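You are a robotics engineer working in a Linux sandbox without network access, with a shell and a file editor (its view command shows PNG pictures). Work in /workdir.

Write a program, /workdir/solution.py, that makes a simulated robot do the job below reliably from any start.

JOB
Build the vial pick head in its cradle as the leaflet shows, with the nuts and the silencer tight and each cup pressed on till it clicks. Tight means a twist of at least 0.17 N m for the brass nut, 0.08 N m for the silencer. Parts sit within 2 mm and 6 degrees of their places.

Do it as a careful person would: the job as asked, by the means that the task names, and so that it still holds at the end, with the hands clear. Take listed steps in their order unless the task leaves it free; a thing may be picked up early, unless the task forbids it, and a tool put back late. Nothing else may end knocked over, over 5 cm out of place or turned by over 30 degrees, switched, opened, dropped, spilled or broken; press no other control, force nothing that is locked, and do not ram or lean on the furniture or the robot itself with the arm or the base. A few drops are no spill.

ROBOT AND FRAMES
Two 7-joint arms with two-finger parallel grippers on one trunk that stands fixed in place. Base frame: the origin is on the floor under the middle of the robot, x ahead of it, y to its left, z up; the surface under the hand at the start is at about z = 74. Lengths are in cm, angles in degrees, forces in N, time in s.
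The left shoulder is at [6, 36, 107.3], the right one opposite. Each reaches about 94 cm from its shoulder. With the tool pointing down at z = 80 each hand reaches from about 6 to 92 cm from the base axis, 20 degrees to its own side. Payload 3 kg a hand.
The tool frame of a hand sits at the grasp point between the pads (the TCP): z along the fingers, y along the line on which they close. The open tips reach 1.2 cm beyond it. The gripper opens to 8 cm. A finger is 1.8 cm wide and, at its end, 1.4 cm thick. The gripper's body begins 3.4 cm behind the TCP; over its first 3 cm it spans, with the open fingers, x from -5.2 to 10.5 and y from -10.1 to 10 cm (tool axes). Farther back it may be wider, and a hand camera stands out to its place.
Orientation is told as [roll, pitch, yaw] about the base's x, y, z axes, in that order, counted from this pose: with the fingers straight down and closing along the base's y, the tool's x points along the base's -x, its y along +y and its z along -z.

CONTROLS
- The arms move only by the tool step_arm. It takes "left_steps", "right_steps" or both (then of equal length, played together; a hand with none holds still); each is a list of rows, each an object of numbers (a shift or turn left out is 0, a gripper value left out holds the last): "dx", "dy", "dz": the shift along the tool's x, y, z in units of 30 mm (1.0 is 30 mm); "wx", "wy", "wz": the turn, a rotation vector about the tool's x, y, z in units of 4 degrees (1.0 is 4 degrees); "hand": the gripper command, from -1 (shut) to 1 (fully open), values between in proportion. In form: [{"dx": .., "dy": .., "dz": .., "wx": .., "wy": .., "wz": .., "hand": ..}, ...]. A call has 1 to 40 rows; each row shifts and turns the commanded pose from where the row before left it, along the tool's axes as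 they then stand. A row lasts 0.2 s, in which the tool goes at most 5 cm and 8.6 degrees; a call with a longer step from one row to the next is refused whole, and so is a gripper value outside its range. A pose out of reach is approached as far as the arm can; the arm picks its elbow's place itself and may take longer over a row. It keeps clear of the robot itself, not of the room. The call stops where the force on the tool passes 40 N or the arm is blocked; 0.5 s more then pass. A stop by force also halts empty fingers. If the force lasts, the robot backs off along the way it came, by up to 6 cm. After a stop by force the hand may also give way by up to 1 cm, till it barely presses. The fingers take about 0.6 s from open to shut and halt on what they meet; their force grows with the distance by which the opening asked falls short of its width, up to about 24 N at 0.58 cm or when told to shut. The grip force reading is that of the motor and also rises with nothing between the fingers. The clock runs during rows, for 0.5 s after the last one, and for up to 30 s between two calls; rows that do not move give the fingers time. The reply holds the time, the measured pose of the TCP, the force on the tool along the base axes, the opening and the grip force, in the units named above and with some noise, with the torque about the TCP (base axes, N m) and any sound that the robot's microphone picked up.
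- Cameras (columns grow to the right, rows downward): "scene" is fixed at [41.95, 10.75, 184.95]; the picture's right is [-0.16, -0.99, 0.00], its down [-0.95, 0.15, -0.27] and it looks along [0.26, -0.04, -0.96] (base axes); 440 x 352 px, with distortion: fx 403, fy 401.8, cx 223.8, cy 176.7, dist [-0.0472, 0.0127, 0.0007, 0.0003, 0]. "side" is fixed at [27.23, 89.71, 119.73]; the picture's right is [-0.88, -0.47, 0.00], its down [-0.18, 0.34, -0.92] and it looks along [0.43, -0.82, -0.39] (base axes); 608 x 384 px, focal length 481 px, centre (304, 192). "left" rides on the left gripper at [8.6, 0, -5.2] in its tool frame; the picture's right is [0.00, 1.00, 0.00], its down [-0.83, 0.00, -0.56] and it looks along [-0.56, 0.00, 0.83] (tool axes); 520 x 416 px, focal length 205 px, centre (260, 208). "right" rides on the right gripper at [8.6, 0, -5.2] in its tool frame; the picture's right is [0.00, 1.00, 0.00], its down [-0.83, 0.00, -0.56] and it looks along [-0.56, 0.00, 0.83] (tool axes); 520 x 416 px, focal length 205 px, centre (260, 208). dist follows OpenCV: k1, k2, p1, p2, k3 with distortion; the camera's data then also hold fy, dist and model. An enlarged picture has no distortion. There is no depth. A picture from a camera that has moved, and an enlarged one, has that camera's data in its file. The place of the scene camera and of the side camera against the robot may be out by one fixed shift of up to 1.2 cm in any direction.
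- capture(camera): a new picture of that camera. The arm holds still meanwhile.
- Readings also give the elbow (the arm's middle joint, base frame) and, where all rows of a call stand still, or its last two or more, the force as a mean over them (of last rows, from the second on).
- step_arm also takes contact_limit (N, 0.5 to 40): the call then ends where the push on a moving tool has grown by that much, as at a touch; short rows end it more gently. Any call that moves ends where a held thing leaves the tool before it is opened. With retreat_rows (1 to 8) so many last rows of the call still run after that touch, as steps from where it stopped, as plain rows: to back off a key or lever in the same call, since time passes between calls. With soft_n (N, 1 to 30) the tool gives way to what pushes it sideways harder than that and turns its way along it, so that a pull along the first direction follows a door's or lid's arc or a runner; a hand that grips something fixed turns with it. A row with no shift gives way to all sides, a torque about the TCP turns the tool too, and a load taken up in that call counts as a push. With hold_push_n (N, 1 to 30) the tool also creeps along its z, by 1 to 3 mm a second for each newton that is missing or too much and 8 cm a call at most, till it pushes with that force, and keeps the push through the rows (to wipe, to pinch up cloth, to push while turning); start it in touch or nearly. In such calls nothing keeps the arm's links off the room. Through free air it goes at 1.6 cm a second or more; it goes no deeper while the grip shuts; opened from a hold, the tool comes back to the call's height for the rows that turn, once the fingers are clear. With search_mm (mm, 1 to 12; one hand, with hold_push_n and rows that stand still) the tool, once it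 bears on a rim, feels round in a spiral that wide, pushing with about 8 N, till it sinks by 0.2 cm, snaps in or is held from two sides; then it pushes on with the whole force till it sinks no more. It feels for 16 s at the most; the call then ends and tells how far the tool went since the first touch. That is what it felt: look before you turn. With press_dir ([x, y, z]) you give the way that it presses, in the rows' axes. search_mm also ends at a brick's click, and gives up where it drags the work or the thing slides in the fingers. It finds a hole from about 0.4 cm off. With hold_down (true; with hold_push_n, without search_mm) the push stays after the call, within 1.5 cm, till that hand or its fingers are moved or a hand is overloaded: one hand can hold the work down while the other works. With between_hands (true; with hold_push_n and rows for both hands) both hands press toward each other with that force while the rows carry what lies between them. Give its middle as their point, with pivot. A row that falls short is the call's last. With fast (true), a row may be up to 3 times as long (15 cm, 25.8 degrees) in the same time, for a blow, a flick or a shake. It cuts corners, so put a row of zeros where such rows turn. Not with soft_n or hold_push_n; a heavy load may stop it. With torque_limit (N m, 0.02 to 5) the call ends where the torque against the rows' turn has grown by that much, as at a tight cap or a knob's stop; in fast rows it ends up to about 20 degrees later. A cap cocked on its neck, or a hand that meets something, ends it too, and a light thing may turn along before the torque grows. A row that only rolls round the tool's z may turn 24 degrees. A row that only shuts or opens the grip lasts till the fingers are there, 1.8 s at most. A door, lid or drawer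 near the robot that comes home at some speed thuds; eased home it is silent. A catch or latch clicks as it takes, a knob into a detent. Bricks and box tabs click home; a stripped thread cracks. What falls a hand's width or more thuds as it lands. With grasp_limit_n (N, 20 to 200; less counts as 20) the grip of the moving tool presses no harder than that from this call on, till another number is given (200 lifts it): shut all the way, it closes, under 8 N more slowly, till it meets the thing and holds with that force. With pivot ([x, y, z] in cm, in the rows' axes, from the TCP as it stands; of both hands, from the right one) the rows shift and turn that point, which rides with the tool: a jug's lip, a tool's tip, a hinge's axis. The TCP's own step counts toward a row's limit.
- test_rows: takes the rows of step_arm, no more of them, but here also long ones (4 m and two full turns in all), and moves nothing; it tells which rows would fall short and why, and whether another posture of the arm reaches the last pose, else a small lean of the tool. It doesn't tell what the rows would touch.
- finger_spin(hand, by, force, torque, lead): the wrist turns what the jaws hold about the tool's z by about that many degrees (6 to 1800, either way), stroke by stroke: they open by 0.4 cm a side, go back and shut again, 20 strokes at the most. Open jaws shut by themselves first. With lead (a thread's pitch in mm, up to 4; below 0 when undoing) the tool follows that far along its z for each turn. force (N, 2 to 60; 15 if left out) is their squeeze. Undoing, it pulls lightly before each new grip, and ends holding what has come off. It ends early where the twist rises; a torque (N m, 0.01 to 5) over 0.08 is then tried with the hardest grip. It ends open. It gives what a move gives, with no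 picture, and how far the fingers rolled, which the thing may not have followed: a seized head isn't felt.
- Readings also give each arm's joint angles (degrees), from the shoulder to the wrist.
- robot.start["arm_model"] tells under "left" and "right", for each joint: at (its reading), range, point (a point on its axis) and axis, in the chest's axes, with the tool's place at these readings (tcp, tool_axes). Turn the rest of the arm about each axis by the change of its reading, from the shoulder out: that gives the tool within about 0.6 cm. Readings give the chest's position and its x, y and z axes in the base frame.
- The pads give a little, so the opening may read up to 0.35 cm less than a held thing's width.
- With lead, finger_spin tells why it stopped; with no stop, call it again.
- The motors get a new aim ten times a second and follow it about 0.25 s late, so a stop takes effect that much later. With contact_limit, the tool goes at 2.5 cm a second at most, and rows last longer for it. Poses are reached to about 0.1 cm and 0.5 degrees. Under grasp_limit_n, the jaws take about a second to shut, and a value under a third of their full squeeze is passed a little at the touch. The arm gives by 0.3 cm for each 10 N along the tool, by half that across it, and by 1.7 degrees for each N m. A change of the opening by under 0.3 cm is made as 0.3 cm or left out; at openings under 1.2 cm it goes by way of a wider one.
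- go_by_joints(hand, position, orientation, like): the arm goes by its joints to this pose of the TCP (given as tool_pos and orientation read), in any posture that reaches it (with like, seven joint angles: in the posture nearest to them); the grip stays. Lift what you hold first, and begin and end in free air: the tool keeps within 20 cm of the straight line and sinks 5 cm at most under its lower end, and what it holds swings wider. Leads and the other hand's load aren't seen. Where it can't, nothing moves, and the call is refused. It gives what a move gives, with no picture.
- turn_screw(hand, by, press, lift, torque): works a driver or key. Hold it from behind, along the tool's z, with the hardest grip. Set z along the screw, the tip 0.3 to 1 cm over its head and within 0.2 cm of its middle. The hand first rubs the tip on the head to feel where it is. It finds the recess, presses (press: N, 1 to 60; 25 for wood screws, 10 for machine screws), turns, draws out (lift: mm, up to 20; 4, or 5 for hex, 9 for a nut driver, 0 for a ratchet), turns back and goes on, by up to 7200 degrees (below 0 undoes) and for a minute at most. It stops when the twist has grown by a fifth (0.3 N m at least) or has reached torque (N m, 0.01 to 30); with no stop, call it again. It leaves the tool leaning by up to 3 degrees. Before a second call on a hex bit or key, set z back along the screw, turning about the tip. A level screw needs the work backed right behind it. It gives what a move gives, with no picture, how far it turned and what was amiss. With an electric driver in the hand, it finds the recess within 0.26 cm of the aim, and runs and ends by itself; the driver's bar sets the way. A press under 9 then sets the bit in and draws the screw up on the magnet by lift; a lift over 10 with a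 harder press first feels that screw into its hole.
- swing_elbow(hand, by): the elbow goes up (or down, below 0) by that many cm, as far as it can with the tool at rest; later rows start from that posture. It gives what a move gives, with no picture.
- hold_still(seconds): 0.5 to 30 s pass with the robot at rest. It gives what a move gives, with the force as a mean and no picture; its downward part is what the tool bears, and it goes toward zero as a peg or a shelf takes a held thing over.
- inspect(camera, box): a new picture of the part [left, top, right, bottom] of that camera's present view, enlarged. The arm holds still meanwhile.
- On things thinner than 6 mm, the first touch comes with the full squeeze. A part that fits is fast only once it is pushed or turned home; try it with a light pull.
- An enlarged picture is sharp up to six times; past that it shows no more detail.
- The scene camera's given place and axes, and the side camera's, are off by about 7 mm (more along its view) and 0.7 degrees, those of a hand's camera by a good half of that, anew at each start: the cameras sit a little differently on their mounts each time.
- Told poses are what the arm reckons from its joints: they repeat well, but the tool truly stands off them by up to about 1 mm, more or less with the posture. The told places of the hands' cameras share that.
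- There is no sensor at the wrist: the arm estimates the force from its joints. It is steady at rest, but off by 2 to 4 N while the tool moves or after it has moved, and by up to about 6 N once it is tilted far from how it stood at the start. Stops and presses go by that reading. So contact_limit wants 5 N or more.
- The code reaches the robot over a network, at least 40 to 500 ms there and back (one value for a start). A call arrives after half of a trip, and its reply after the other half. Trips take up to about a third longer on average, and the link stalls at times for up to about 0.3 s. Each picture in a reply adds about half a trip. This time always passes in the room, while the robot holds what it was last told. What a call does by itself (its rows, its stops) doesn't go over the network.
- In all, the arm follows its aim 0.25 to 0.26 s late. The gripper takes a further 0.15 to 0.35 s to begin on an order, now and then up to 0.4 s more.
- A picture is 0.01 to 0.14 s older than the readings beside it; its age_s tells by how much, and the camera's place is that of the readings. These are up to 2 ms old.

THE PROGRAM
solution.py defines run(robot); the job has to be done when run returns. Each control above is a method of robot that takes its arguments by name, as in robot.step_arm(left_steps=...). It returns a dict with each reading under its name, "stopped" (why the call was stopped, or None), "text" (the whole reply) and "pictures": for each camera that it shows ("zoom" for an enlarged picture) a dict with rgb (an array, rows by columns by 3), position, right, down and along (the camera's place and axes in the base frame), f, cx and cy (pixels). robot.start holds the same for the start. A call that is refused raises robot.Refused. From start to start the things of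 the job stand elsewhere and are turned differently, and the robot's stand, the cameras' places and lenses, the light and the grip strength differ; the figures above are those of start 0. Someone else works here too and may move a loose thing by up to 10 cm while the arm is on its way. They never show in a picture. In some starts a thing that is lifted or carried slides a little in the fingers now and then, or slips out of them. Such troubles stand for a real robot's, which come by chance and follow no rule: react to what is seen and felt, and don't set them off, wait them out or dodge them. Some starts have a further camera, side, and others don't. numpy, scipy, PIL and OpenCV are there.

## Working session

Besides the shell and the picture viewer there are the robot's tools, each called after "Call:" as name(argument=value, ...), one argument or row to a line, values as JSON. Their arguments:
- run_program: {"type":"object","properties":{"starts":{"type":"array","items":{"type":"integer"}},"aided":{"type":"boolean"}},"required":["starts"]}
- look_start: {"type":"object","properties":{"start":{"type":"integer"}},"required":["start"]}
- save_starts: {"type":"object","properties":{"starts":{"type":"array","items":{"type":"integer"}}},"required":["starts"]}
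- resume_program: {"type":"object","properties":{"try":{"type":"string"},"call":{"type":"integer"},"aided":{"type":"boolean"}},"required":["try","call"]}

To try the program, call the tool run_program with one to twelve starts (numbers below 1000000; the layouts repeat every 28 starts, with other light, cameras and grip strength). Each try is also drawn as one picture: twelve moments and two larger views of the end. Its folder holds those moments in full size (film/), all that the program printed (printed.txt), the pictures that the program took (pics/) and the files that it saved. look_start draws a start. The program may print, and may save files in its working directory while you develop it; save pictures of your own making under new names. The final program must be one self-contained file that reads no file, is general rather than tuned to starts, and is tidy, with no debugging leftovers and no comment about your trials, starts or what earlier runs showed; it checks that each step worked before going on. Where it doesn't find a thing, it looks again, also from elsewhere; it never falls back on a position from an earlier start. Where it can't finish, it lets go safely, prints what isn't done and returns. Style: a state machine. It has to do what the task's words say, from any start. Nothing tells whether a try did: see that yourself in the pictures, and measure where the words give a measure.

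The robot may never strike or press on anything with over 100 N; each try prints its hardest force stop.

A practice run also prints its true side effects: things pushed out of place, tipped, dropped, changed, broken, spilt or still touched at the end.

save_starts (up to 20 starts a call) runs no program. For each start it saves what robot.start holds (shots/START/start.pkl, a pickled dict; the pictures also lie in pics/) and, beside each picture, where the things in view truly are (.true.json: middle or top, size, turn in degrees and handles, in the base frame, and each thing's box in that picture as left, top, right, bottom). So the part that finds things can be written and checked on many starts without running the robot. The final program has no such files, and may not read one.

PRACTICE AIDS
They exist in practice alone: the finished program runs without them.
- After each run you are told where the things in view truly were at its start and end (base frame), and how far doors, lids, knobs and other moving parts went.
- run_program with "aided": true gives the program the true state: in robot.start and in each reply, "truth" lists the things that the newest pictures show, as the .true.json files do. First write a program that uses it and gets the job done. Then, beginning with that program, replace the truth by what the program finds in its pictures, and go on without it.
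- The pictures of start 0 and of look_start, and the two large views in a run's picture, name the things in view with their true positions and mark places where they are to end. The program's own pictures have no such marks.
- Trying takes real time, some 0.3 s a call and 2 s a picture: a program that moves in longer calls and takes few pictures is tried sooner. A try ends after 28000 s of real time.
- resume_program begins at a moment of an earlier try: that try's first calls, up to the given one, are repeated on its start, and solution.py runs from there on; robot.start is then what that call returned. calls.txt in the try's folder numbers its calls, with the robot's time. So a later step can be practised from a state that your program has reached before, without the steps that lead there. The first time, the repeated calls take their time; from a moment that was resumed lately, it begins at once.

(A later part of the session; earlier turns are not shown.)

```bash
cd /workdir && wc -l dev/src/*.py && cat dev/src/10_head.py
```

```text
  214 dev/src/10_head.py
  382 dev/src/20_vision.py
  198 dev/src/30_hand.py
  120 dev/src/40_bench.py
  303 dev/src/50_cell.py
  247 dev/src/60_job.py
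 1464 total
"""Builds the vial pick head in its cradle, in the order of the leaflet.

Each hand camera is first calibrated on the manifold's holes. The parts are then found by colour and
measured by fitting their known outlines to the pictures. A part that the fitting hand cannot reach
upright is fetched by the other hand and stood on the bench where both reach it.
Lengths are in cm, angles in degrees, forces in N, twists in N m.
"""
from collections import Counter
from dataclasses import dataclass, replace
from enum import Enum, auto

import cv2
import numpy as np
from scipy import ndimage
from scipy.optimize import least_squares, minimize
from scipy.spatial.transform import Rotation

UP = np.array([0.0, 0.0, 1.0])

# The robot.
TOOL_DOWN = np.diag([-1.0, 1.0, -1.0])
CAMERA_AXES = np.array([[0, 1, 0], [-0.8269, 0, -0.5623], [-0.5623, 0, 0.8269]]).T
CAMERA_PLACE = np.array([8.63, 0.0, -5.15])
CAMERA_F, CAMERA_SIZE = 204.6, np.array([520, 416])
WRIST_REACH, WRIST_BACK, WRIST_ASIDE = 71.75, 20.7, 8.8
PAD_HALF, PAD_TIP, PAD_THICK = 0.9, 0.99, 0.94
BENCH_GUESS = 74.0

# The manifold: distances along it from its middle hole toward the port, heights over its top.
MANIFOLD_HEIGHT = 4.58
STEM_HOLES = (5.0, 2.5, 0.0, -2.5, -5.0)
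STUDS = (9.0, -9.0)
PORT = 13.4
PLATE_TOP, STUD_TOP, BARB_FOOT, STEM_TOP = 1.4, 2.5, 3.2, 4.0

# The keeper plate, the rack and the leaflet.
PLATE_SIZE = np.array([20.8, 3.4, 1.0])
RACK_SIZE, RACK_STATIONS = np.array([23.0, 5.0, 1.6]), (9.5, 5.7, 1.9, -1.9, -5.7, -9.5)
LEAFLET_LEAN, LEAFLET_WIDTH, LEAFLET_HEIGHT = 20.0, 38.0, 28.0


class Trouble(Exception):
    """A step did not work and has to be tried again."""


# ---------------------------------------------------------------- geometry

def unit(v):
    return np.asarray(v, float) / np.linalg.norm(v)


def turn(vector):
    return Rotation.from_rotvec(np.array(vector, float), degrees=True).as_matrix()


def heading(v):
    return np.degrees(np.arctan2(v[1], v[0]))


def bearing(angle):
    return np.array([np.cos(np.radians(angle)), np.sin(np.radians(angle)), 0.0])


def level_gap(a, b):
    return float(np.hypot(a[0] - b[0], a[1] - b[1]))


def at_height(p, z):
    return np.array([p[0], p[1], z], float)


def angle_between(a, b):
    return float(np.degrees(np.arctan2(np.linalg.norm(np.cross(a, b)), np.dot(a, b))))


def swing(a, b):
    """The shortest turn from direction a to direction b, as a rotation vector."""
    axis = np.cross(a, b)
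    size = np.linalg.norm(axis)
    return axis / size * angle_between(a, b) if size > 1e-9 else np.zeros(3)


def tool_axes(yaw, lean=(0.0, 0.0, 0.0)):
    """The tool pointing down, turned by yaw and then leant by a level rotation vector."""
    return turn(lean) @ turn(UP * yaw) @ TOOL_DOWN


def yaw_and_lean(axes):
    lean = swing(-UP, axes[:, 2])
    return heading(-(turn(-lean) @ axes)[:, 0]), lean


def frame_about(axis):
    """Right-handed axes whose third is the given direction."""
    first = unit(np.cross([0.0, 1.0, 0.0] if abs(axis[1]) < 0.9 else [1.0, 0.0, 0.0], axis))
    return np.column_stack([first, np.cross(axis, first), axis])


def ring(count):
    angle = np.linspace(0, 2 * np.pi, count, endpoint=False)
    return np.column_stack([np.cos(angle), np.sin(angle), np.zeros(count)])


def corners(low, high):
    return np.array(np.meshgrid(*zip(low, high))).reshape(3, -1).T


def around(points, margin):
    return corners(np.min(points, axis=0) - margin, np.max(points, axis=0) + margin)


def gaps_to_path(points, start, end):
    """The level distances of points from the straight way between two places."""
    way, offsets = (end - start)[:2], (points - start)[:, :2]
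    share = np.clip(offsets @ way / max(way @ way, 1e-9), 0, 1)
    return np.linalg.norm(offsets - share[:, None] * way, axis=1)


def block_points(origin, along, low, high, spacing=0.7):
    """Points on the top and the sides of an upright block, given in the frame of a level direction."""
    ticks = [np.linspace(a, b, int(np.ceil((b - a) / spacing)) + 1) for a, b in zip(low, high)]
    grid = np.array(np.meshgrid(*ticks)).reshape(3, -1).T
    skin = np.isclose(grid, high).any(1) | np.isclose(grid[:, :2], low[:2]).any(1)
    return origin + grid[skin] @ np.array([along, np.cross(UP, along), UP])


# ---------------------------------------------------------------- parts

@dataclass(frozen=True)
class Shape:
    """A round part: its profile as (radius, height) from the foot up, and how it is seen and held."""
    name: str
    profile: tuple
    grip_height: float
    grip_width: float
    tint: tuple = None
    bore: tuple = None
    spigot: float = 0.0

    @property
    def height(self):
        return self.profile[-1][1]

    @property
    def radius(self):
        return max(r for r, _ in self.profile)

    @property
    def opening(self):
        return self.grip_width + 1.2


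YELLOW, BLUE = (0.5, 0.5, -1.0), (-1.0, 0.0, 1.0)
STEM = Shape('stem', ((0.38, 0), (0.46, 0.12), (0.46, 1.4), (0.9, 1.4), (0.9, 1.8), (0.6, 1.8), (0.6, 4.48),
                      (0.48, 4.6), (0.25, 4.6), (0.25, 4.85), (0.32, 4.95), (0.32, 5.15), (0.2, 5.4)),
             3.7, 1.2, bore=(0.13, 5.4), spigot=1.2)
SILENCER = Shape('silencer', ((0.4, 0), (0.48, 0.08), (0.48, 0.6), (0.95, 0.6), (0.95, 4.1), (0.78, 4.3)),
                 3.6, 1.9, spigot=0.6)
NUT = Shape('nut', ((0.64, 0), (0.64, 0.9), (1.0, 0.9), (1.1, 1.0), (1.1, 1.75), (0.95, 1.9)), 1.65, 2.2, YELLOW)
SPACER = Shape('spacer', ((0.9, 0), (0.95, 0.05), (0.95, 1.75), (0.9, 1.8)), 1.5, 1.9, YELLOW)
CUP = Shape('cup', ((0.79, 0), (0.79, 0.9), (0.5, 1.1), (0.77, 1.33), (0.5, 1.6), (0.77, 2.0), (0.77, 2.05)),
            1.35, 1.58, BLUE)
PLATE = Shape('keeper plate', ((1.7, 0),), 0.0, 3.4)


@dataclass(eq=False)
class Part:
    """A round part somewhere: the middle of its foot and its axis. Its lowest `sunk` cm are hidden."""
    shape: Shape
    foot: np.ndarray
    axis: np.ndarray
    sunk: float = 0.0

    def point(self, height):
        return self.foot + self.axis * height

    @property
    def middle(self):
        return self.point(self.shape.height / 2)

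    @property
    def tilt(self):
        return angle_between(self.axis, UP)

    def moved(self, axes, origin):
        """The part given in a frame, told in the frame around that."""
        return replace(self, foot=axes @ self.foot + origin, axis=axes @ self.axis)

    def seen_from(self, axes, origin):
        return self.moved(axes.T, -axes.T @ origin)

    def skin(self):
        circle = ring(12) @ frame_about(self.axis).T
        return np.vstack([self.point(z) + r * circle for r, z in self.shape.profile])


@dataclass(eq=False)
class Bar:
    """A long flat thing: the middle of its top and the direction of its length."""
    top: np.ndarray
    along: np.ndarray

    def point(self, along, across=0.0, up=0.0):
        return self.top + along * self.along + across * np.cross(UP, self.along) + up * UP

    def moved(self, axes, origin):
        return Bar(axes @ self.top + origin, axes @ self.along)

    def seen_from(self, axes, origin):
        return self.moved(axes.T, -axes.T @ origin)

    def skin(self, size):
        return block_points(self.top, self.along, -size * [0.5, 0.5, 1], size * [0.5, 0.5, 0])
```

```bash
cd /workdir && cat dev/src/20_vision.py
```

```text
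# ---------------------------------------------------------------- pictures

class View:
    """A hand camera's picture with the pose of the tool at that moment."""

    def __init__(self, picture, tool_pos, mount, width):
        self.rgb = np.asarray(picture['rgb'], np.float32)
        self.f, self.centre = picture['f'], np.array([picture['cx'], picture['cy']])
        self.size = np.array(self.rgb.shape[1::-1])
        told = np.column_stack([picture['right'], picture['down'], picture['along']])
        self.tool_axes = Rotation.from_matrix(told @ CAMERA_AXES.T).as_matrix()
        self.tool_pos, self.width = np.array(tool_pos, float), width
        self.remount(mount)

    def remount(self, mount):
        self.pos, self.axes = camera_pose(self.tool_pos, self.tool_axes, mount)

    def project(self, points):
        local = (np.asarray(points) - self.pos) @ self.axes
        return self.centre + self.f * local[..., :2] / np.maximum(local[..., 2:], 0.1)

    def on_level(self, pixels, z):
        """Where the rays of these pixels meet the level plane at height z."""
        pixels = np.asarray(pixels, float)
        rays = np.concatenate([(pixels - self.centre) / self.f, np.ones_like(pixels[..., :1])], -1) @ self.axes.T
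        return self.pos + rays * ((z - self.pos[2]) / np.minimum(rays[..., 2:], -1e-3))

    def scale(self, point):
        """Pixels per cm at that point."""
        return self.f / max((point - self.pos) @ self.axes[:, 2], 1.0)

    def shows(self, pixels, border=1.0):
        return ((pixels > border) & (pixels < self.size - border)).all(-1)

    def sees(self, point):
        """Tells whether a point lies well within the picture and clear of the hand."""
        pixel = self.project(point)
        clear = cv2.erode(self.clear_of_hand(), np.ones((21, 21), np.uint8))
        return bool(self.shows(pixel, 20) and clear[int(pixel[1]), int(pixel[0])])

    @property
    def grey(self):
        return self.rgb.mean(2)

    def balanced(self):
        """The picture with the bench, which is most of its paler half, made neutral grey."""
        pixels = self.rgb[::4, ::4].reshape(-1, 3)
        pale = pixels[pixels.min(1) >= 0.8 * np.percentile(pixels.min(1), 75)]
        return self.rgb / np.maximum(np.median(pale, axis=0), 1.0)

    def behind_hand(self, points):
        """Tells for each point whether the hand stands between it and the camera."""
        eye, local = (self.pos - self.tool_pos) @ self.tool_axes, (points - self.tool_pos) @ self.tool_axes
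        boxes = np.array(finger_boxes(self.width - 0.06) + [PALM_BOX])
        shares = (boxes[None] - eye) / (local - eye + 1e-9)[:, None, None]
        enter, leave = shares.min(2).max(2), shares.max(2).min(2)
        return ((enter < leave) & (enter < 1.0) & (leave > 0)).any(1)

    def clear_of_hand(self):
        """The pixels that the gripper's body and its fingers do not cover."""
        mask = np.ones(self.rgb.shape[:2], np.uint8)
        for low, high in finger_boxes(self.width) + [PALM_BOX]:
            box = corners(np.array(low) - 0.15, np.array(high) + 0.15) @ self.tool_axes.T + self.tool_pos
            cv2.fillConvexPoly(mask, cv2.convexHull(self.project(box).astype(np.int32)), 0)
        return mask


def camera_pose(pos, axes, mount):
    """The camera's place and axes for a pose of the tool and a mounting error (shift, turn)."""
    told = axes @ CAMERA_AXES
    return pos + axes @ CAMERA_PLACE + told @ mount[:3], told @ turn(mount[3:6])


def sample(image, pixels):
    return ndimage.map_coordinates(image, [pixels[..., 1] - 0.5, pixels[..., 0] - 0.5], order=1, mode='nearest')


class Plan:
    """A picture redrawn as seen from straight above, true to scale at one height."""

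    def __init__(self, view, z, low, high, step):
        self.low, self.step, self.z = np.array(low[:2], float), step, z
        shape = np.ceil((np.array(high[:2]) - self.low) / step).astype(int)
        pixels = view.project(self.point(np.moveaxis(np.indices(shape[::-1])[::-1], 0, -1)))
        maps = (pixels - 0.5).astype(np.float32)
        self.rgb = cv2.remap(view.balanced().astype(np.float32), maps, None, cv2.INTER_LINEAR)
        self.valid = view.shows(pixels) & (cv2.remap(view.clear_of_hand(), maps, None, cv2.INTER_NEAREST) > 0)
        self.grey = self.rgb.mean(2)

    def point(self, cell):
        flat = self.low + np.asarray(cell, float) * self.step
        return np.concatenate([flat, np.full_like(flat[..., :1], self.z)], -1)

    def cell(self, point):
        return (np.asarray(point)[..., :2] - self.low) / self.step

    def disc(self, diameter):
        return cv2.getStructuringElement(cv2.MORPH_ELLIPSE, (int(diameter / self.step) // 2 * 2 + 1,) * 2)

    def bars(self, mask, length, width):
        """The patches of a mask whose length and width lie in these ranges, the best filled first."""
        found = []
        for contour in cv2.findContours((mask & self.valid).astype(np.uint8), cv2.RETR_EXTERNAL, 1)[0]:
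            centre, sides, angle = cv2.minAreaRect(contour)
            long_side, short_side = max(sides) * self.step, min(sides) * self.step
            if length[0] < long_side < length[1] and width[0] < short_side < width[1]:
                fill = cv2.contourArea(contour) / (sides[0] * sides[1])
                found.append((fill, Bar(self.point(centre), bearing(angle + 90 * (sides[1] > sides[0])))))
        return [bar for fill, bar in sorted(found, key=lambda item: -item[0]) if fill > 0.55]

    def pale_rectangle(self, size):
        """The rectangle of this size that is best marked off as paler than its surroundings, and how well."""
        light = cv2.GaussianBlur(np.log(self.grey + 0.03).astype(np.float32), (0, 0), 1.0)
        slopes = np.array(np.gradient(light)[::-1]) * ndimage.binary_erosion(self.valid, iterations=3)
        slopes /= np.linalg.norm(slopes, axis=0) + 0.015
        half = size[:2] / 2 / self.step
        inward = np.repeat([[0, -1], [0, 1], [-1, 0], [1, 0]], [36, 36, 12, 12], axis=0)
        along = np.concatenate([np.linspace(-0.9, 0.9, count) for count in (36, 36, 12, 12)])
        points = (np.abs(inward[:, ::-1]) * along[:, None] - inward) * half
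        reach, best = int(np.hypot(*half)) + 1, (-1.0,)
        for angle in range(0, 180, 3):
            spin = turn(UP * angle)[:2, :2]
            cells = np.round(points @ spin.T).astype(int) + reach
            kernels = np.zeros((2, 2 * reach + 1, 2 * reach + 1), np.float32)
            kernels[:, cells[:, 1], cells[:, 0]] = spin @ inward.T
            score = sum(cv2.filter2D(slope, -1, kernel, borderType=0) for slope, kernel in zip(slopes, kernels))
            _, top, _, cell = cv2.minMaxLoc(score)
            best = max(best, (top, *cell, angle))

        def match(q):
            spin = turn(UP * q[2])[:2, :2]
            cells = points @ spin.T + q[:2] + 0.5
            return np.mean(sum(sample(slope, cells) * normal for slope, normal in zip(slopes, spin @ inward.T)))

        first = np.array(best[1:], float)
        q = minimize(lambda q: -match(q), first, method='Nelder-Mead',
                     options={'initial_simplex': first + np.eye(4, 3), 'xatol': 0.05}).x
        return Bar(self.point(q[:2]), bearing(q[2])), match(q)

    def dark_spots(self, radius, contrast):
        """The middles of round spots that are darker than everything just around them."""
        light = np.log(self.grey + 0.03)
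        reach = int(np.ceil(1.9 * radius / self.step))
        distance = np.hypot(*np.mgrid[-reach:reach + 1, -reach:reach + 1]) * self.step / radius
        inner, outer = (distance <= 0.75).astype(np.float32), ((distance > 1.35) & (distance <= 1.9))
        smooth = cv2.GaussianBlur(light, (0, 0), 0.2 * radius / self.step)
        score = cv2.erode(smooth, outer.astype(np.uint8)) - cv2.filter2D(light, -1, inner / inner.sum())
        score[cv2.erode(self.valid.astype(np.uint8), np.ones(distance.shape, np.uint8)) == 0] = 0
        score = cv2.GaussianBlur(score, (0, 0), 0.2 * radius / self.step)
        peaks = (score > contrast) & (score == ndimage.maximum_filter(score, 2 * reach + 1))
        return self.point(np.argwhere(peaks)[:, ::-1])


def steepest(values, offsets, blur):
    """For each row of samples: the offset at which it rises most steeply, and how steeply."""
    slope = np.maximum(ndimage.gaussian_filter1d(values, blur, axis=-1, order=1, mode='nearest'), 0)
    peak = slope.argmax(-1)[..., None]
    weight = slope ** 3 * (np.abs(np.arange(len(offsets)) - peak) <= 2 * blur) + 1e-30
    return (weight * offsets).sum(-1) / weight.sum(-1), slope.max(-1)


def fit_hole(view, image, centre, radius, normal=UP):
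    """The middle of the dark round hole next to a given point, in the plane through it, or None."""
    spokes = ring(48) @ frame_about(normal).T
    reach = radius + np.linspace(-0.45, 0.45, 41) * radius
    for _ in range(3):
        pixels = view.project(centre + spokes[:, None] * reach[:, None])
        if not view.shows(pixels).all():
            return None
        edge, _ = steepest(sample(image, pixels), reach, 3)
        terms = np.column_stack([ring(48)[:, :2], np.ones(48)])
        fit = least_squares(lambda q: terms @ q - edge, [0, 0, radius], loss='cauchy', f_scale=0.03 * radius)
        centre = centre + frame_about(normal)[:, :2] @ fit.x[:2]
    round_enough = np.percentile(np.abs(fit.fun), 75) < 0.06 * radius and abs(fit.x[2] / radius - 1) < 0.2
    return centre if round_enough else None


def row_of_spots(spots, stations, slack):
    """The bar on which the most spots lie at the given stations, with the spot for each station met."""
    best = (None, {})
    for i, first in enumerate(spots):
        for second in spots[:i]:
            if abs(level_gap(first, second) - abs(stations[1] - stations[0])) > slack:
                continue
            for along in (unit(second - first), unit(first - second)):
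                for station in stations:
                    bar = Bar(first - station * along, along)
                    for _ in range(2):
                        gaps = np.linalg.norm(spots - np.array([bar.point(s) for s in stations])[:, None], axis=2)
                        met = {s: spots[g.argmin()] for s, g in zip(stations, gaps) if g.min() < slack + 0.04 * abs(s)}
                        bar = bar_through(met) if len(met) > 1 else bar
                    if len(met) > len(best[1]):
                        best = (bar, met)
    return best


def bar_through(points):
    """The bar that passes best through points given by their stations along it."""
    stations, places = np.array(list(points)), np.array(list(points.values()))
    along = unit(at_height((stations - stations.mean()) @ (places - places.mean(0)), 0))
    return Bar(places.mean(0) - stations.mean() * along, along)


def plate_marks():
    """Points on the edges of the plate's top, their tangents and points inside of them."""
    sides = [(0, side, station) for side in (-1.7, 1.7) for station in np.arange(-10, 10.1, 0.25)]
    points, tangents, inner = [np.array(sides)], [np.tile(UP, (len(sides), 1))], [np.array(sides) * UP]
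    circle = ring(28)[:, ::-1]
    for station in STEM_HOLES + STUDS:
        points.append((0.38 if station in STUDS else 0.635) * circle + station * UP)
        tangents.append(np.cross([1, 0, 0], circle))
        inner.append(np.tile(station * UP, (len(circle), 1)))
    return points, tangents, inner


def round_marks(part, view):
    """Points that may lie on a round part's outline, their tangents, points inside of them, and its silhouette."""
    frame, profile = frame_about(part.axis), part.shape.profile
    eye = frame.T @ (view.pos - part.foot)
    points, tangents, inner = [], [], []
    for radius, z in profile:
        circle = ring(max(12, int(radius * 70)))
        points.append(radius * circle + z * UP)
        tangents.append(np.cross(UP, circle))
        inner.append(np.tile(z * UP, (len(circle), 1)))
    circles = [view.project(part.foot + p @ frame.T) for p in points]
    mask = np.zeros(view.rgb.shape[:2], np.uint8)
    for (r0, z0), (r1, z1), pair in zip(profile, profile[1:], zip(circles, circles[1:])):
        hull = cv2.convexHull(np.clip((np.vstack(pair) - 0.5) * 16, -1e5, 1e5).astype(np.int32))
        cv2.fillConvexPoly(mask, hull, 1, shift=4)
        if z1 - z0 < 0.15:
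            continue
        graze = (r0 + (r1 - r0) * (eye[2] - z0) / (z1 - z0)) / max(np.hypot(eye[0], eye[1]), 1e-6)
        share = np.linspace(0.1, 0.9, max(2, int((z1 - z0) / 0.1)))[:, None]
        for side in (-1, 1) if abs(graze) < 1 else ():
            spoke = bearing(heading(eye) + side * np.degrees(np.arccos(graze)))
            low, high = r0 * spoke + z0 * UP, r1 * spoke + z1 * UP
            points.append(low + share * (high - low))
            tangents.append(np.tile(unit(high - low), (len(share), 1)))
            inner.append((z0 + share * (z1 - z0)) * UP)
    return points, tangents, inner, mask


def outline(part, view):
    """Points of the part's outline in its own frame, their outward normals in the picture, and which rim its bore."""
    frame, shape = frame_about(part.axis), part.shape
    if shape is PLATE:
        (points, tangents, inner), mask = plate_marks(), np.zeros((2, 2))
    else:
        points, tangents, inner, mask = round_marks(part, view)
    count = sum(len(p) for p in points)
    if shape.bore and (view.pos - part.point(shape.bore[1])) @ part.axis > 1:
        points.append(shape.bore[0] * ring(40) + shape.bore[1] * UP)
        tangents.append(np.cross(UP, ring(40)))
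        inner.append(np.tile(shape.bore[1] * UP, (40, 1)))
    points, tangents, inner = np.vstack(points), np.vstack(tangents), np.vstack(inner)
    pixels, ahead, within = (view.project(part.foot + p @ frame.T) for p in (points, points + 0.01 * tangents, inner))
    normals = (ahead - pixels)[:, ::-1] * [1, -1]
    normals /= np.linalg.norm(normals, axis=1, keepdims=True) + 1e-12
    normals *= np.sign(((pixels - within) * normals).sum(1, keepdims=True))
    on_bore = np.arange(len(points)) >= count
    outside = sample(mask.astype(np.float32), pixels + 1.3 * normals) < 0.3
    keep = (outside | on_bore) & view.shows(pixels, 4) & ~view.behind_hand(part.foot + points @ frame.T)
    if part.sunk:
        keep &= points[:, 2] >= part.sunk
    return points[keep], normals[keep], on_bore[keep]


class Edges:
    """The slopes of a picture in which a part's outline stands out."""

    def __init__(self, view, shape):
        image, self.tinted = view.balanced(), shape.tint is not None
        layers = [-(image @ shape.tint)] if self.tinted else [image.mean(2), 2 * (image @ YELLOW)]
        layers = [cv2.GaussianBlur(layer.astype(np.float32), (0, 0), 1.3) for layer in layers]
        self.slopes = [np.gradient(layer)[::-1] for layer in layers]
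        self.faint = 0.012 if self.tinted else 0.006

    def across(self, pixels, normals, on_bore):
        """How strongly the picture changes along the normals, one row for each outline point."""
        slope = [sample(x, pixels) * normals[:, :1] + sample(y, pixels) * normals[:, 1:] for x, y in self.slopes]
        if self.tinted:
            return np.maximum(slope[0], 0)
        return np.where(on_bore[:, None], np.maximum(slope[0], 0), np.hypot(*slope))

    def likely(self, strength):
        return strength / (strength + 2 * self.faint)


def shift_to_match(part, view, edges, reach):
    """The shift in the picture at which the part's outline meets the most edges."""
    points, normals, on_bore = (a[::2] for a in outline(part, view))
    if len(points) < 10:
        return np.zeros(2)
    pixels = view.project(part.foot + points @ frame_about(part.axis).T)
    reach = reach * view.scale(part.middle)
    ticks = np.arange(-reach, reach + 1, max(2.0, reach / 25))
    shifts = np.array(np.meshgrid(ticks, ticks)).reshape(2, -1).T
    weight = np.where(on_bore, 2.0, 1.0)
    return shifts[(weight @ edges.likely(edges.across(pixels[:, None] + shifts, normals, on_bore))).argmax()]


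def fit_part(guess, views, loose, lean=0.01, reach=0.0, slide=UP):
    """Fits a part's outline to pictures; returns the part and the share of its outline that was found.

    `loose` tells how far the guess may be out along the base axes (or, as a matrix, along its columns) and
    `lean` how far its axis may be. With `reach` the part is first sought that far off in the last picture,
    in the plane whose normal is `slide`.
    """
    edges = [Edges(view, guess.shape) for view in views]
    spread = np.diag(loose) if np.ndim(loose) == 1 else np.asarray(loose)
    start, pivot = frame_about(guess.axis), guess.shape.grip_height * UP

    def pose(q):
        frame = start @ turn([q[3], q[4], 0])
        return guess.foot + start @ pivot + q[:3] - frame @ pivot, frame

    def part_at(q):
        foot, frame = pose(q)
        return replace(guess, foot=foot, axis=frame[:, 2])

    q = np.zeros(6)
    if reach:
        view = views[-1]
        pixel = view.project(guess.middle) + shift_to_match(guess, view, edges[-1], reach)
        ray = view.axes @ np.append((pixel - view.centre) / view.f, 1.0)
        q[:3] = view.pos + ray * ((guess.middle - view.pos) @ slide) / (ray @ slide) - guess.middle
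    for window in (0.16, 0.09, 0.06):
        part, marks, total = part_at(q), [], 0
        for view, edge in zip(views, edges):
            points, normals, on_bore = outline(part, view)
            if len(points) < 10:
                return guess, 0.0
            world = part.foot + points @ frame_about(part.axis).T
            pixels, scale = view.project(world), view.scale(part.middle)
            steps = np.arange(-1, 1.01, 0.05) * max(window * scale, 3.0)
            strength = edge.across(pixels[:, None] + steps[:, None] * normals[:, None], normals, on_bore)
            peak = (strength * (1 - 0.5 * (steps / steps[-1]) ** 2)).argmax(1)
            weight = strength ** 4 * (np.abs(steps - steps[peak][:, None]) <= 2.0) + 1e-30
            found = pixels + normals * ((weight * steps).sum(1) / weight.sum(1))[:, None]
            best = strength[np.arange(len(peak)), peak]
            good = (best > edge.faint) & (peak > 0) & (peak < len(steps) - 1)
            own = (world - part.foot) @ pose(q)[1]
            marks.append((view, own[good], normals[good], found[good], scale, np.sqrt(edge.likely(best[good]))))
            total += len(points)

        def misfit(q):
            foot, frame = pose(q)
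            return np.concatenate([(((view.project(foot + own @ frame.T) - found) * normals).sum(1) + q[5]) / scale
                                   for view, own, normals, found, scale, _ in marks])

        def cost(q):
            miss = misfit(q) / 0.02
            robust = np.sign(miss) * np.sqrt(np.log1p(miss ** 2)) * np.concatenate([m[5] for m in marks])
            return np.concatenate([0.5 * robust, np.linalg.solve(spread, q[:3]), q[3:5] / lean, q[5:] / 0.5])

        q = least_squares(cost, q, x_scale=[0.1, 0.1, 0.1, *np.minimum(lean, (3, 3)), 1], max_nfev=25).x
    slack = max(0.035, 1.2 / min(m[4] for m in marks))
    clearness = np.minimum(np.concatenate([mark[5] for mark in marks]) ** 2 / 0.6, 1)
    return part_at(q), float(clearness[np.abs(misfit(q)) < slack].sum() / total)


def coloured_patches(view, z):
    """The yellow and the blue patches of a part's size, as (tint, place at height z)."""
    image, clear = view.balanced(), view.clear_of_hand()
    image = cv2.GaussianBlur(image.astype(np.float32), (0, 0), 0.8)
    light = image.mean(2) + 0.12
    reddish = cv2.dilate(((image[..., 0] - image[..., 1]) / light > 0.62).astype(np.uint8), np.ones((5, 5)))
    found = []
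    for tint, limit in ((YELLOW, 0.42), (BLUE, 0.5)):
        mask = (image @ tint / light > limit) & (clear > 0)
        labels = ndimage.label(ndimage.binary_fill_holes(mask))[0]
        for label, box in enumerate(ndimage.find_objects(labels), 1):
            patch = labels[box] == label
            pixel = np.array(ndimage.center_of_mass(patch))[::-1] + [box[1].start + 0.5, box[0].start + 0.5]
            place = view.on_level(pixel, z)
            area = patch.sum() / view.scale(place) ** 2 * (unit(place - view.pos) @ view.axes[:, 2])
            if 1.3 < area < 12 and reddish[box][patch].mean() < 0.3 and level_gap(place, view.pos) < 60:
                found.append((tint, place))
    return found
```

```bash
cd /workdir && cat dev/src/30_hand.py dev/src/40_bench.py
```

```text
# ---------------------------------------------------------------- the arms

def finger_boxes(width):
    """The room that the fingers take, as (low, high) corners in the tool's frame."""
    steps = ((0.9, 0.0, 1.45, -0.6, 1.15), (1.05, 0.5, 2.1, -1.5, -0.6), (1.05, 0.9, 2.7, -3.4, -1.5))
    return [((-x, min(side * (width / 2 + a), side * (width / 2 + b)), z0),
             (x, max(side * (width / 2 + a), side * (width / 2 + b)), z1))
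            for x, a, b, z0, z1 in steps for side in (-1, 1)]


PALM_BOX = ((-2.5, -10, -4.5), (2.5, 10, -3.3))
BODY_BOXES = [((-2.2, -10.3, -6.0), (2.2, 10.3, -3.4)), ((-3.0, -10.3, -15.0), (3.0, 10.3, -6.0)),
              ((-5.2, -1.8, -8.3), (-2.2, 1.8, -4.6)), ((7.7, -1.5, -8.3), (11.1, 1.5, -4.9)),
              ((2.2, -0.6, -10.5), (8.0, 0.6, -6.6)), ((-4.4, -4.4, -24.0), (4.4, 4.4, -10.5))]


def body_depth(axes):
    """How far the gripper's body reaches below the tool's middle."""
    return -min((corners(low, high) @ axes[2]).min() for low, high in BODY_BOXES)


class Hand:
    """One arm with its gripper and its camera."""

    def __init__(self, robot, name, readings):
        self.robot, self.name, self.readings = robot, name, readings
        self.side = 1 if name == 'left' else -1
        shoulder = np.array(robot.start['arm_model'][name]['point'][0])
        self.shoulder = np.array(readings['chest position']) + shoulder @ np.array(readings['chest axes'])
        self.mount = np.zeros(6)
        self.manifold = None
        self.held = None

    @property
    def pos(self):
        return np.array(self.readings[self.name + '_tool_pos'], float)

    @property
    def axes(self):
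        angles = self.readings[self.name + '_orientation']
        return Rotation.from_euler('xyz', angles, degrees=True).as_matrix() @ TOOL_DOWN

    @property
    def width(self):
        return float(self.readings[self.name + '_gripper_width'])

    @property
    def carried(self):
        """The held part in the base frame."""
        return self.held.moved(self.axes, self.pos)

    def wrist(self, pos, axes):
        """Where the wrist is when the arm stretches toward this pose."""
        back = pos - WRIST_BACK * axes[:, 2]
        inward = self.shoulder - back
        return back + WRIST_ASIDE * unit(inward - (inward @ axes[:, 2]) * axes[:, 2])

    def spare_reach(self, pos, axes=TOOL_DOWN):
        return WRIST_REACH - np.linalg.norm(self.wrist(pos, axes) - self.shoulder)

    def within_reach(self, pos, axes=TOOL_DOWN, spare=3.0):
        """That place, drawn toward the shoulder as far as is needed to reach it with ease."""
        pos = np.array(pos, float)
        for _ in range(3):
            pos += unit(at_height(self.shoulder - pos, 0)) * max(0.0, spare - self.spare_reach(pos, axes))
        return pos

    def unwrap(self, yaw, pos):
        """That yaw as the last joint reaches it at this place."""
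        middle = heading(pos - self.shoulder) - 45 * self.side
        return middle + (yaw - middle + 180) % 360 - 180

    def spare_turn(self, yaw, pos):
        return 164 - abs(self.unwrap(yaw, pos) - heading(pos - self.shoulder) + 45 * self.side)

    def call(self, control, **arguments):
        try:
            reply = getattr(self.robot, control)(**arguments)
        except self.robot.Refused as refusal:
            raise Trouble(f'{control} was refused: {refusal}') from refusal
        self.readings.update(reply)
        return reply

    def play(self, rows, **options):
        for first in range(0, len(rows), 40):
            reply = self.call('step_arm', **{self.name + '_steps': rows[first:first + 40]}, **options)
            if reply['stopped']:
                break
        return reply

    def rows(self, poses, pace):
        """Rows along straight lines through the poses, easing in and out at each."""
        rows, pos, axes = [], self.pos, self.axes
        for end_pos, end_axes in poses:
            (yaw0, lean0), (yaw1, lean1) = yaw_and_lean(axes), yaw_and_lean(end_axes)
            yaw0, yaw1, start = self.unwrap(yaw0, pos), self.unwrap(yaw1, end_pos), pos
            upright = max(np.linalg.norm(lean0), np.linalg.norm(lean1)) < 2
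            need = max(np.linalg.norm(end_pos - pos) / pace,
                       (abs(yaw1 - yaw0) + np.linalg.norm(lean1 - lean0)) / (8.0 if upright else 7.0))
            speeds = np.ones(max(1, int(np.ceil(need))))
            if need > 1:
                speeds = np.concatenate([[0.5], speeds, [0.3]])
            for share in np.cumsum(speeds) / speeds.sum():
                next_pos = start + share * (end_pos - start)
                next_axes = tool_axes(yaw0 + share * (yaw1 - yaw0), lean0 + share * (lean1 - lean0))
                spin = Rotation.from_matrix(axes.T @ next_axes).as_rotvec(degrees=True)
                step = np.concatenate([axes.T @ (next_pos - pos) / 3, spin / 4])
                rows.append(dict(zip(('dx', 'dy', 'dz', 'wx', 'wy', 'wz'), step.tolist())))
                pos, axes = next_pos, next_axes
            rows.append({'dz': 0.0})
        return rows[:-1]

    def go(self, *poses, width=None, pace=None):
        """Moves through free air, and checks that the tool got there."""
        rows = self.rows(poses, pace or (2.5 if self.held else 4.0))
        if width is not None:
            rows[0]['hand'] = width / 4 - 1
        for _ in range(2):
            stopped = self.play(rows)['stopped']
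            if stopped:
                raise Trouble(f'the {self.name} arm was stopped: {stopped}')
            twist = Rotation.from_matrix(self.axes.T @ poses[-1][1]).magnitude()
            if np.linalg.norm(self.pos - poses[-1][0]) < 0.6 and np.degrees(twist) < 2.5:
                return
            rows = self.rows(poses[-1:], 2.0)
        raise Trouble(f'the {self.name} arm fell short of its aim')

    def travel(self, pos, axes, over, width=None):
        """Goes to a pose by rising, crossing no lower than `over`, and sinking."""
        poses = []
        if self.pos[2] < over - 0.3:
            poses.append((self.within_reach(at_height(self.pos, over), self.axes, 0.0), self.axes))
        if pos[2] < over - 0.3:
            poses.append((self.within_reach(at_height(pos, over), axes, 0.0), axes))
        self.go(*poses, (pos, axes), width=width)

    def align(self, pos, axes, point=(0.0, 0.0, 0.0), slack=0.06):
        """Corrects the pose till a point of the tool's frame is over its place."""
        aim = pos + axes @ point
        for _ in range(4):
            miss = aim - self.pos - self.axes @ point
            twisted = np.degrees(Rotation.from_matrix(self.axes.T @ axes).magnitude()) > 0.4
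            if np.hypot(miss[0], miss[1]) < slack and abs(miss[2]) < 0.15 and not twisted:
                break
            end = axes if twisted else self.axes
            if self.play(self.rows([(aim - end @ point, end)], 1.0))['stopped']:
                raise Trouble(f'the {self.name} hand met something while lining up')

    def feel(self, *places, force=8.0, pace=0.5):
        """Moves through these places till the tool meets that force; tells whether it did."""
        rows = self.rows([(place, self.axes) for place in places], pace)
        return bool(self.play(rows, contact_limit=force)['stopped'])

    def grip(self, width):
        self.play([{'hand': width / 4 - 1}])

    def settle(self):
        self.call('hold_still', seconds=0.5)

    def look(self, points=None):
        """A picture, enlarged to these points if any are given."""
        if points is None:
            picture = self.robot.capture(camera=self.name)['pictures'][self.name]
        else:
            pos, axes = camera_pose(self.pos, self.axes, self.mount)
            local = (np.asarray(points) - pos) @ axes
            pixels = CAMERA_SIZE / 2 + CAMERA_F * local[:, :2] / np.maximum(local[:, 2:], 1.0)
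            low, high = np.clip(pixels.min(0), 0, CAMERA_SIZE), np.clip(pixels.max(0), 0, CAMERA_SIZE)
            size = CAMERA_SIZE * max(((high - low) / CAMERA_SIZE).max(), 0.17)
            low = np.clip((low + high - size) / 2, 0, CAMERA_SIZE - size)
            box = [int(round(v)) for v in (*low, *(low + size))]
            picture = self.robot.inspect(camera=self.name, box=box)['pictures']['zoom']
        return View(picture, self.pos, self.mount, self.width)

    def look_at(self, part, margin):
        return self.look(around(part.skin(), margin))

    def load_size(self):
        """How far the fingers and their load reach below the tool's middle, and how far around it."""
        if self.held is None:
            return 1.5, 4.0
        if isinstance(self.held, Bar):
            return 2.0, PLATE_SIZE[0] / 2
        return max(1.5, self.pos[2] - self.carried.skin()[:, 2].min()), 3.0

    def room(self, pos, axes, width, obstacles, bench):
        """How far the hand stays from the obstacles, and its body from the bench, in this pose and on the way in."""
        low, high = np.array(finger_boxes(width) + BODY_BOXES).transpose(1, 0, 2)
        low[:, 2] -= 2.0
        middle, half = (low + high) / 2, (high - low) / 2
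        local = (obstacles - pos) @ axes
        near = local[(np.abs(local - [3, 0, -12]) < [10, 12, 15]).all(1)]
        outside = np.abs(near[:, None] - middle) - half
        gaps = np.linalg.norm(np.maximum(outside, 0), axis=2) + np.minimum(outside.max(2), 0)
        wrist = self.wrist(pos, axes)
        return min(gaps.min(initial=2.0), np.linalg.norm(obstacles - wrist, axis=1).min(initial=99) - 6.5,
                   pos[2] - body_depth(axes) - bench, wrist[2] - 6.5 - bench)

# ---------------------------------------------------------------- the manifold and the cameras

# Views of the manifold: station, height, way back toward the shoulder, turn of the last joint, outward lean.
CALIBRATION_VIEWS = ((3, 20, 2, 0, 0), (3, 11.5, 1, 60, 0), (3, 11.5, 1, 0, 0), (3, 10, 0, 0, 25),
                     (3, 11.5, 5, -10, -15), (-2, 11.5, 4, -40, 0), (8, 10, 3, -70, 0), (3, 11.5, 1, -110, 0))


def manifold_holes(plan):
    """The bar through the manifold's holes, turned toward its port, and the holes by station; or None."""
    spots = plan.dark_spots(0.5, 0.2)
    body = cv2.blur(plan.grey, (int(2.0 / plan.step),) * 2)
    spots = spots[sample(body, plan.cell(spots) + 0.5) < 0.6]
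    bar, met = row_of_spots(spots, STEM_HOLES + (PORT,), 0.35)
    return (bar, met) if len(met) == len(STEM_HOLES) + 1 else None


def manifold_skin(manifold):
    """Points on the manifold with its studs, its air fitting and its cradle."""
    blocks = (((-10.5, -2.3, -2.6), (15.1, 2.3, 0)), ((-11.7, -3.4, -4.3), (-7.0, 3.4, -1.1)),
              ((11.6, -3.4, -4.3), (16.3, 3.4, -1.1)), ((-13.5, -5.0, -4.5), (18.1, 5.0, -4.2)),
              ((6.7, 2.3, -2.2), (8.3, 4.6, -0.5)), *(((s - 0.3, -0.3, 0), (s + 0.3, 0.3, STUD_TOP)) for s in STUDS))
    return np.vstack([block_points(manifold.top, manifold.along, np.array(low), np.array(high))
                      for low, high in blocks])


def spot_manifold(hand):
    """The manifold's rough place from where the hand is, or None."""
    found = manifold_holes(Plan(hand.look(), BENCH_GUESS + MANIFOLD_HEIGHT, hand.pos - 28, hand.pos + 28, 0.12))
    return found and found[0]


def adjust_mount(sightings, guess):
    """The camera's mounting error and the manifold's place that explain all sightings, and what is left over."""
    def misfit(q):
        bar, misses = Bar(q[6:9], bearing(q[9])), []
        for view, holes in sightings:
            view.remount(q[:6])
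            misses += [(view.project(bar.point(station)) - pixel) / view.scale(bar.point(station))
                       for station, pixel in holes.items()]
        return np.concatenate(misses)

    start = np.concatenate([np.zeros(6), guess.top, [heading(guess.along)]])
    q = least_squares(lambda q: np.append(misfit(q), q[:6] * 0.03), start, loss='soft_l1', f_scale=0.03).x
    return q[:6], Bar(q[6:9], bearing(q[9])), float(np.percentile(np.abs(misfit(q)), 90))


def calibrate_camera(hand, guess):
    """Finds how the hand's camera sits, and where the manifold is by this arm's reckoning."""
    sightings = []
    for station, height, back, twist, lean in CALIBRATION_VIEWS:
        aim = guess.point(station, up=height)
        outward = unit(at_height(aim - hand.shoulder, 0))
        axes = tool_axes(heading(outward) + twist * hand.side, lean * np.cross(outward, UP))
        hand.go((hand.within_reach(aim - back * outward, axes, 1.5), axes))
        hand.settle()
        area = around([guess.point(STEM_HOLES[-1]), guess.point(PORT)], (3, 3, 0))
        view = hand.look(area)
        found = manifold_holes(Plan(view, guess.top[2], area.min(0) - 2, area.max(0) + 2, 0.08))
        if found:
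            holes = {station: fit_hole(view, view.grey, spot, 0.49) for station, spot in found[1].items()}
            sightings.append((view, {s: view.project(hole) for s, hole in holes.items() if hole is not None}))
    if len(sightings) < 6:
        raise Trouble(f'the {hand.name} camera saw too little of the manifold')
    mount, manifold, error = adjust_mount(sightings, guess)
    if error > 0.06:
        raise Trouble(f'the {hand.name} camera could not be calibrated')
    hand.mount, hand.manifold = mount, manifold


# ---------------------------------------------------------------- the other things on the bench

def wide_plan(view, z, farthest, step):
    return Plan(view, z, (45, view.pos[1] - 35), (farthest, view.pos[1] + 35), step)


def spot_rack(view, bench):
    """The white rack's place in a picture, or None."""
    rack, match = wide_plan(view, bench + RACK_SIZE[2], 92, 0.25).pale_rectangle(RACK_SIZE)
    return Bar(rack.top, rack.along * np.sign(-rack.along[1])) if match > 0.58 else None


def redness(rgb):
    return (rgb[..., 0] - rgb[..., 1:].max(-1)) / (rgb.mean(-1) + 0.12)


def spot_plate(view, z):
    """The red plate's rough place, its top being at height z, or None."""
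    plan = wide_plan(view, z, 115, 0.15)
    mask = cv2.morphologyEx((redness(plan.rgb) > 0.45).astype(np.uint8), cv2.MORPH_CLOSE, plan.disc(1.0)) > 0
    return next(iter(plan.bars(mask, (19, 23.5), (2.8, 6.5))), None)


def fit_plate(guess, view, held):
    """The plate's pose from its edges and holes, or None. Unless it is held it is taken to lie flat."""
    loose, lean = ((0.3, 0.3, 0.25), (1.0, 3.0)) if held else ((1, 1, 0.05), (3.0, 0.05))
    seen, share = fit_part(Part(PLATE, guess.top, guess.along), [view], loose, np.array(lean), reach=0.9)
    return Bar(seen.foot, seen.axis) if share > 0.5 else None


def spot_leaflet(view, bench, near):
    """Points on the leaflet's face, from the line along which it stands on the bench; none if it is not seen."""
    plan = Plan(view, bench, near - (0, 35, 0), near + (38, 35, 0), 0.25)
    cream = cv2.GaussianBlur(plan.rgb @ YELLOW + 0.15 * (plan.grey - 1), (0, 0), 1.0)
    paper = ((cream > 0.045) & (plan.grey > 0.85) & (redness(plan.rgb) < 0.2) & plan.valid).astype(np.uint8)
    paper = cv2.morphologyEx(cv2.morphologyEx(paper, cv2.MORPH_CLOSE, plan.disc(2.0)), cv2.MORPH_OPEN, plan.disc(4.0))
    rows, first = np.arange(len(paper)), paper.argmax(1)
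    foot = plan.point(np.column_stack([first, rows])[(first > 0) & plan.valid[rows, first - 3]])
    best = []
    for along in (bearing(angle) for angle in range(55, 126)):
        across = foot @ np.cross(UP, along)
        on_line = np.abs(across - across[:, None]) < 0.4
        if len(foot) and on_line.sum(1).max() > len(best):
            best, line = foot[on_line[on_line.sum(1).argmax()]], along
    if len(best) * plan.step < 10:
        return np.empty((0, 3))
    rise = UP + np.tan(np.radians(LEAFLET_LEAN)) * np.cross(line, UP)
    length = max(level_gap(best[0], best[-1]), LEAFLET_WIDTH)
    return np.array([(best[0] + best[-1]) / 2 + s * line + h * rise for h in np.arange(0, LEAFLET_HEIGHT, 0.8)
                     for s in np.arange(-length / 2 - 1, length / 2 + 1.5, 0.8)])
```

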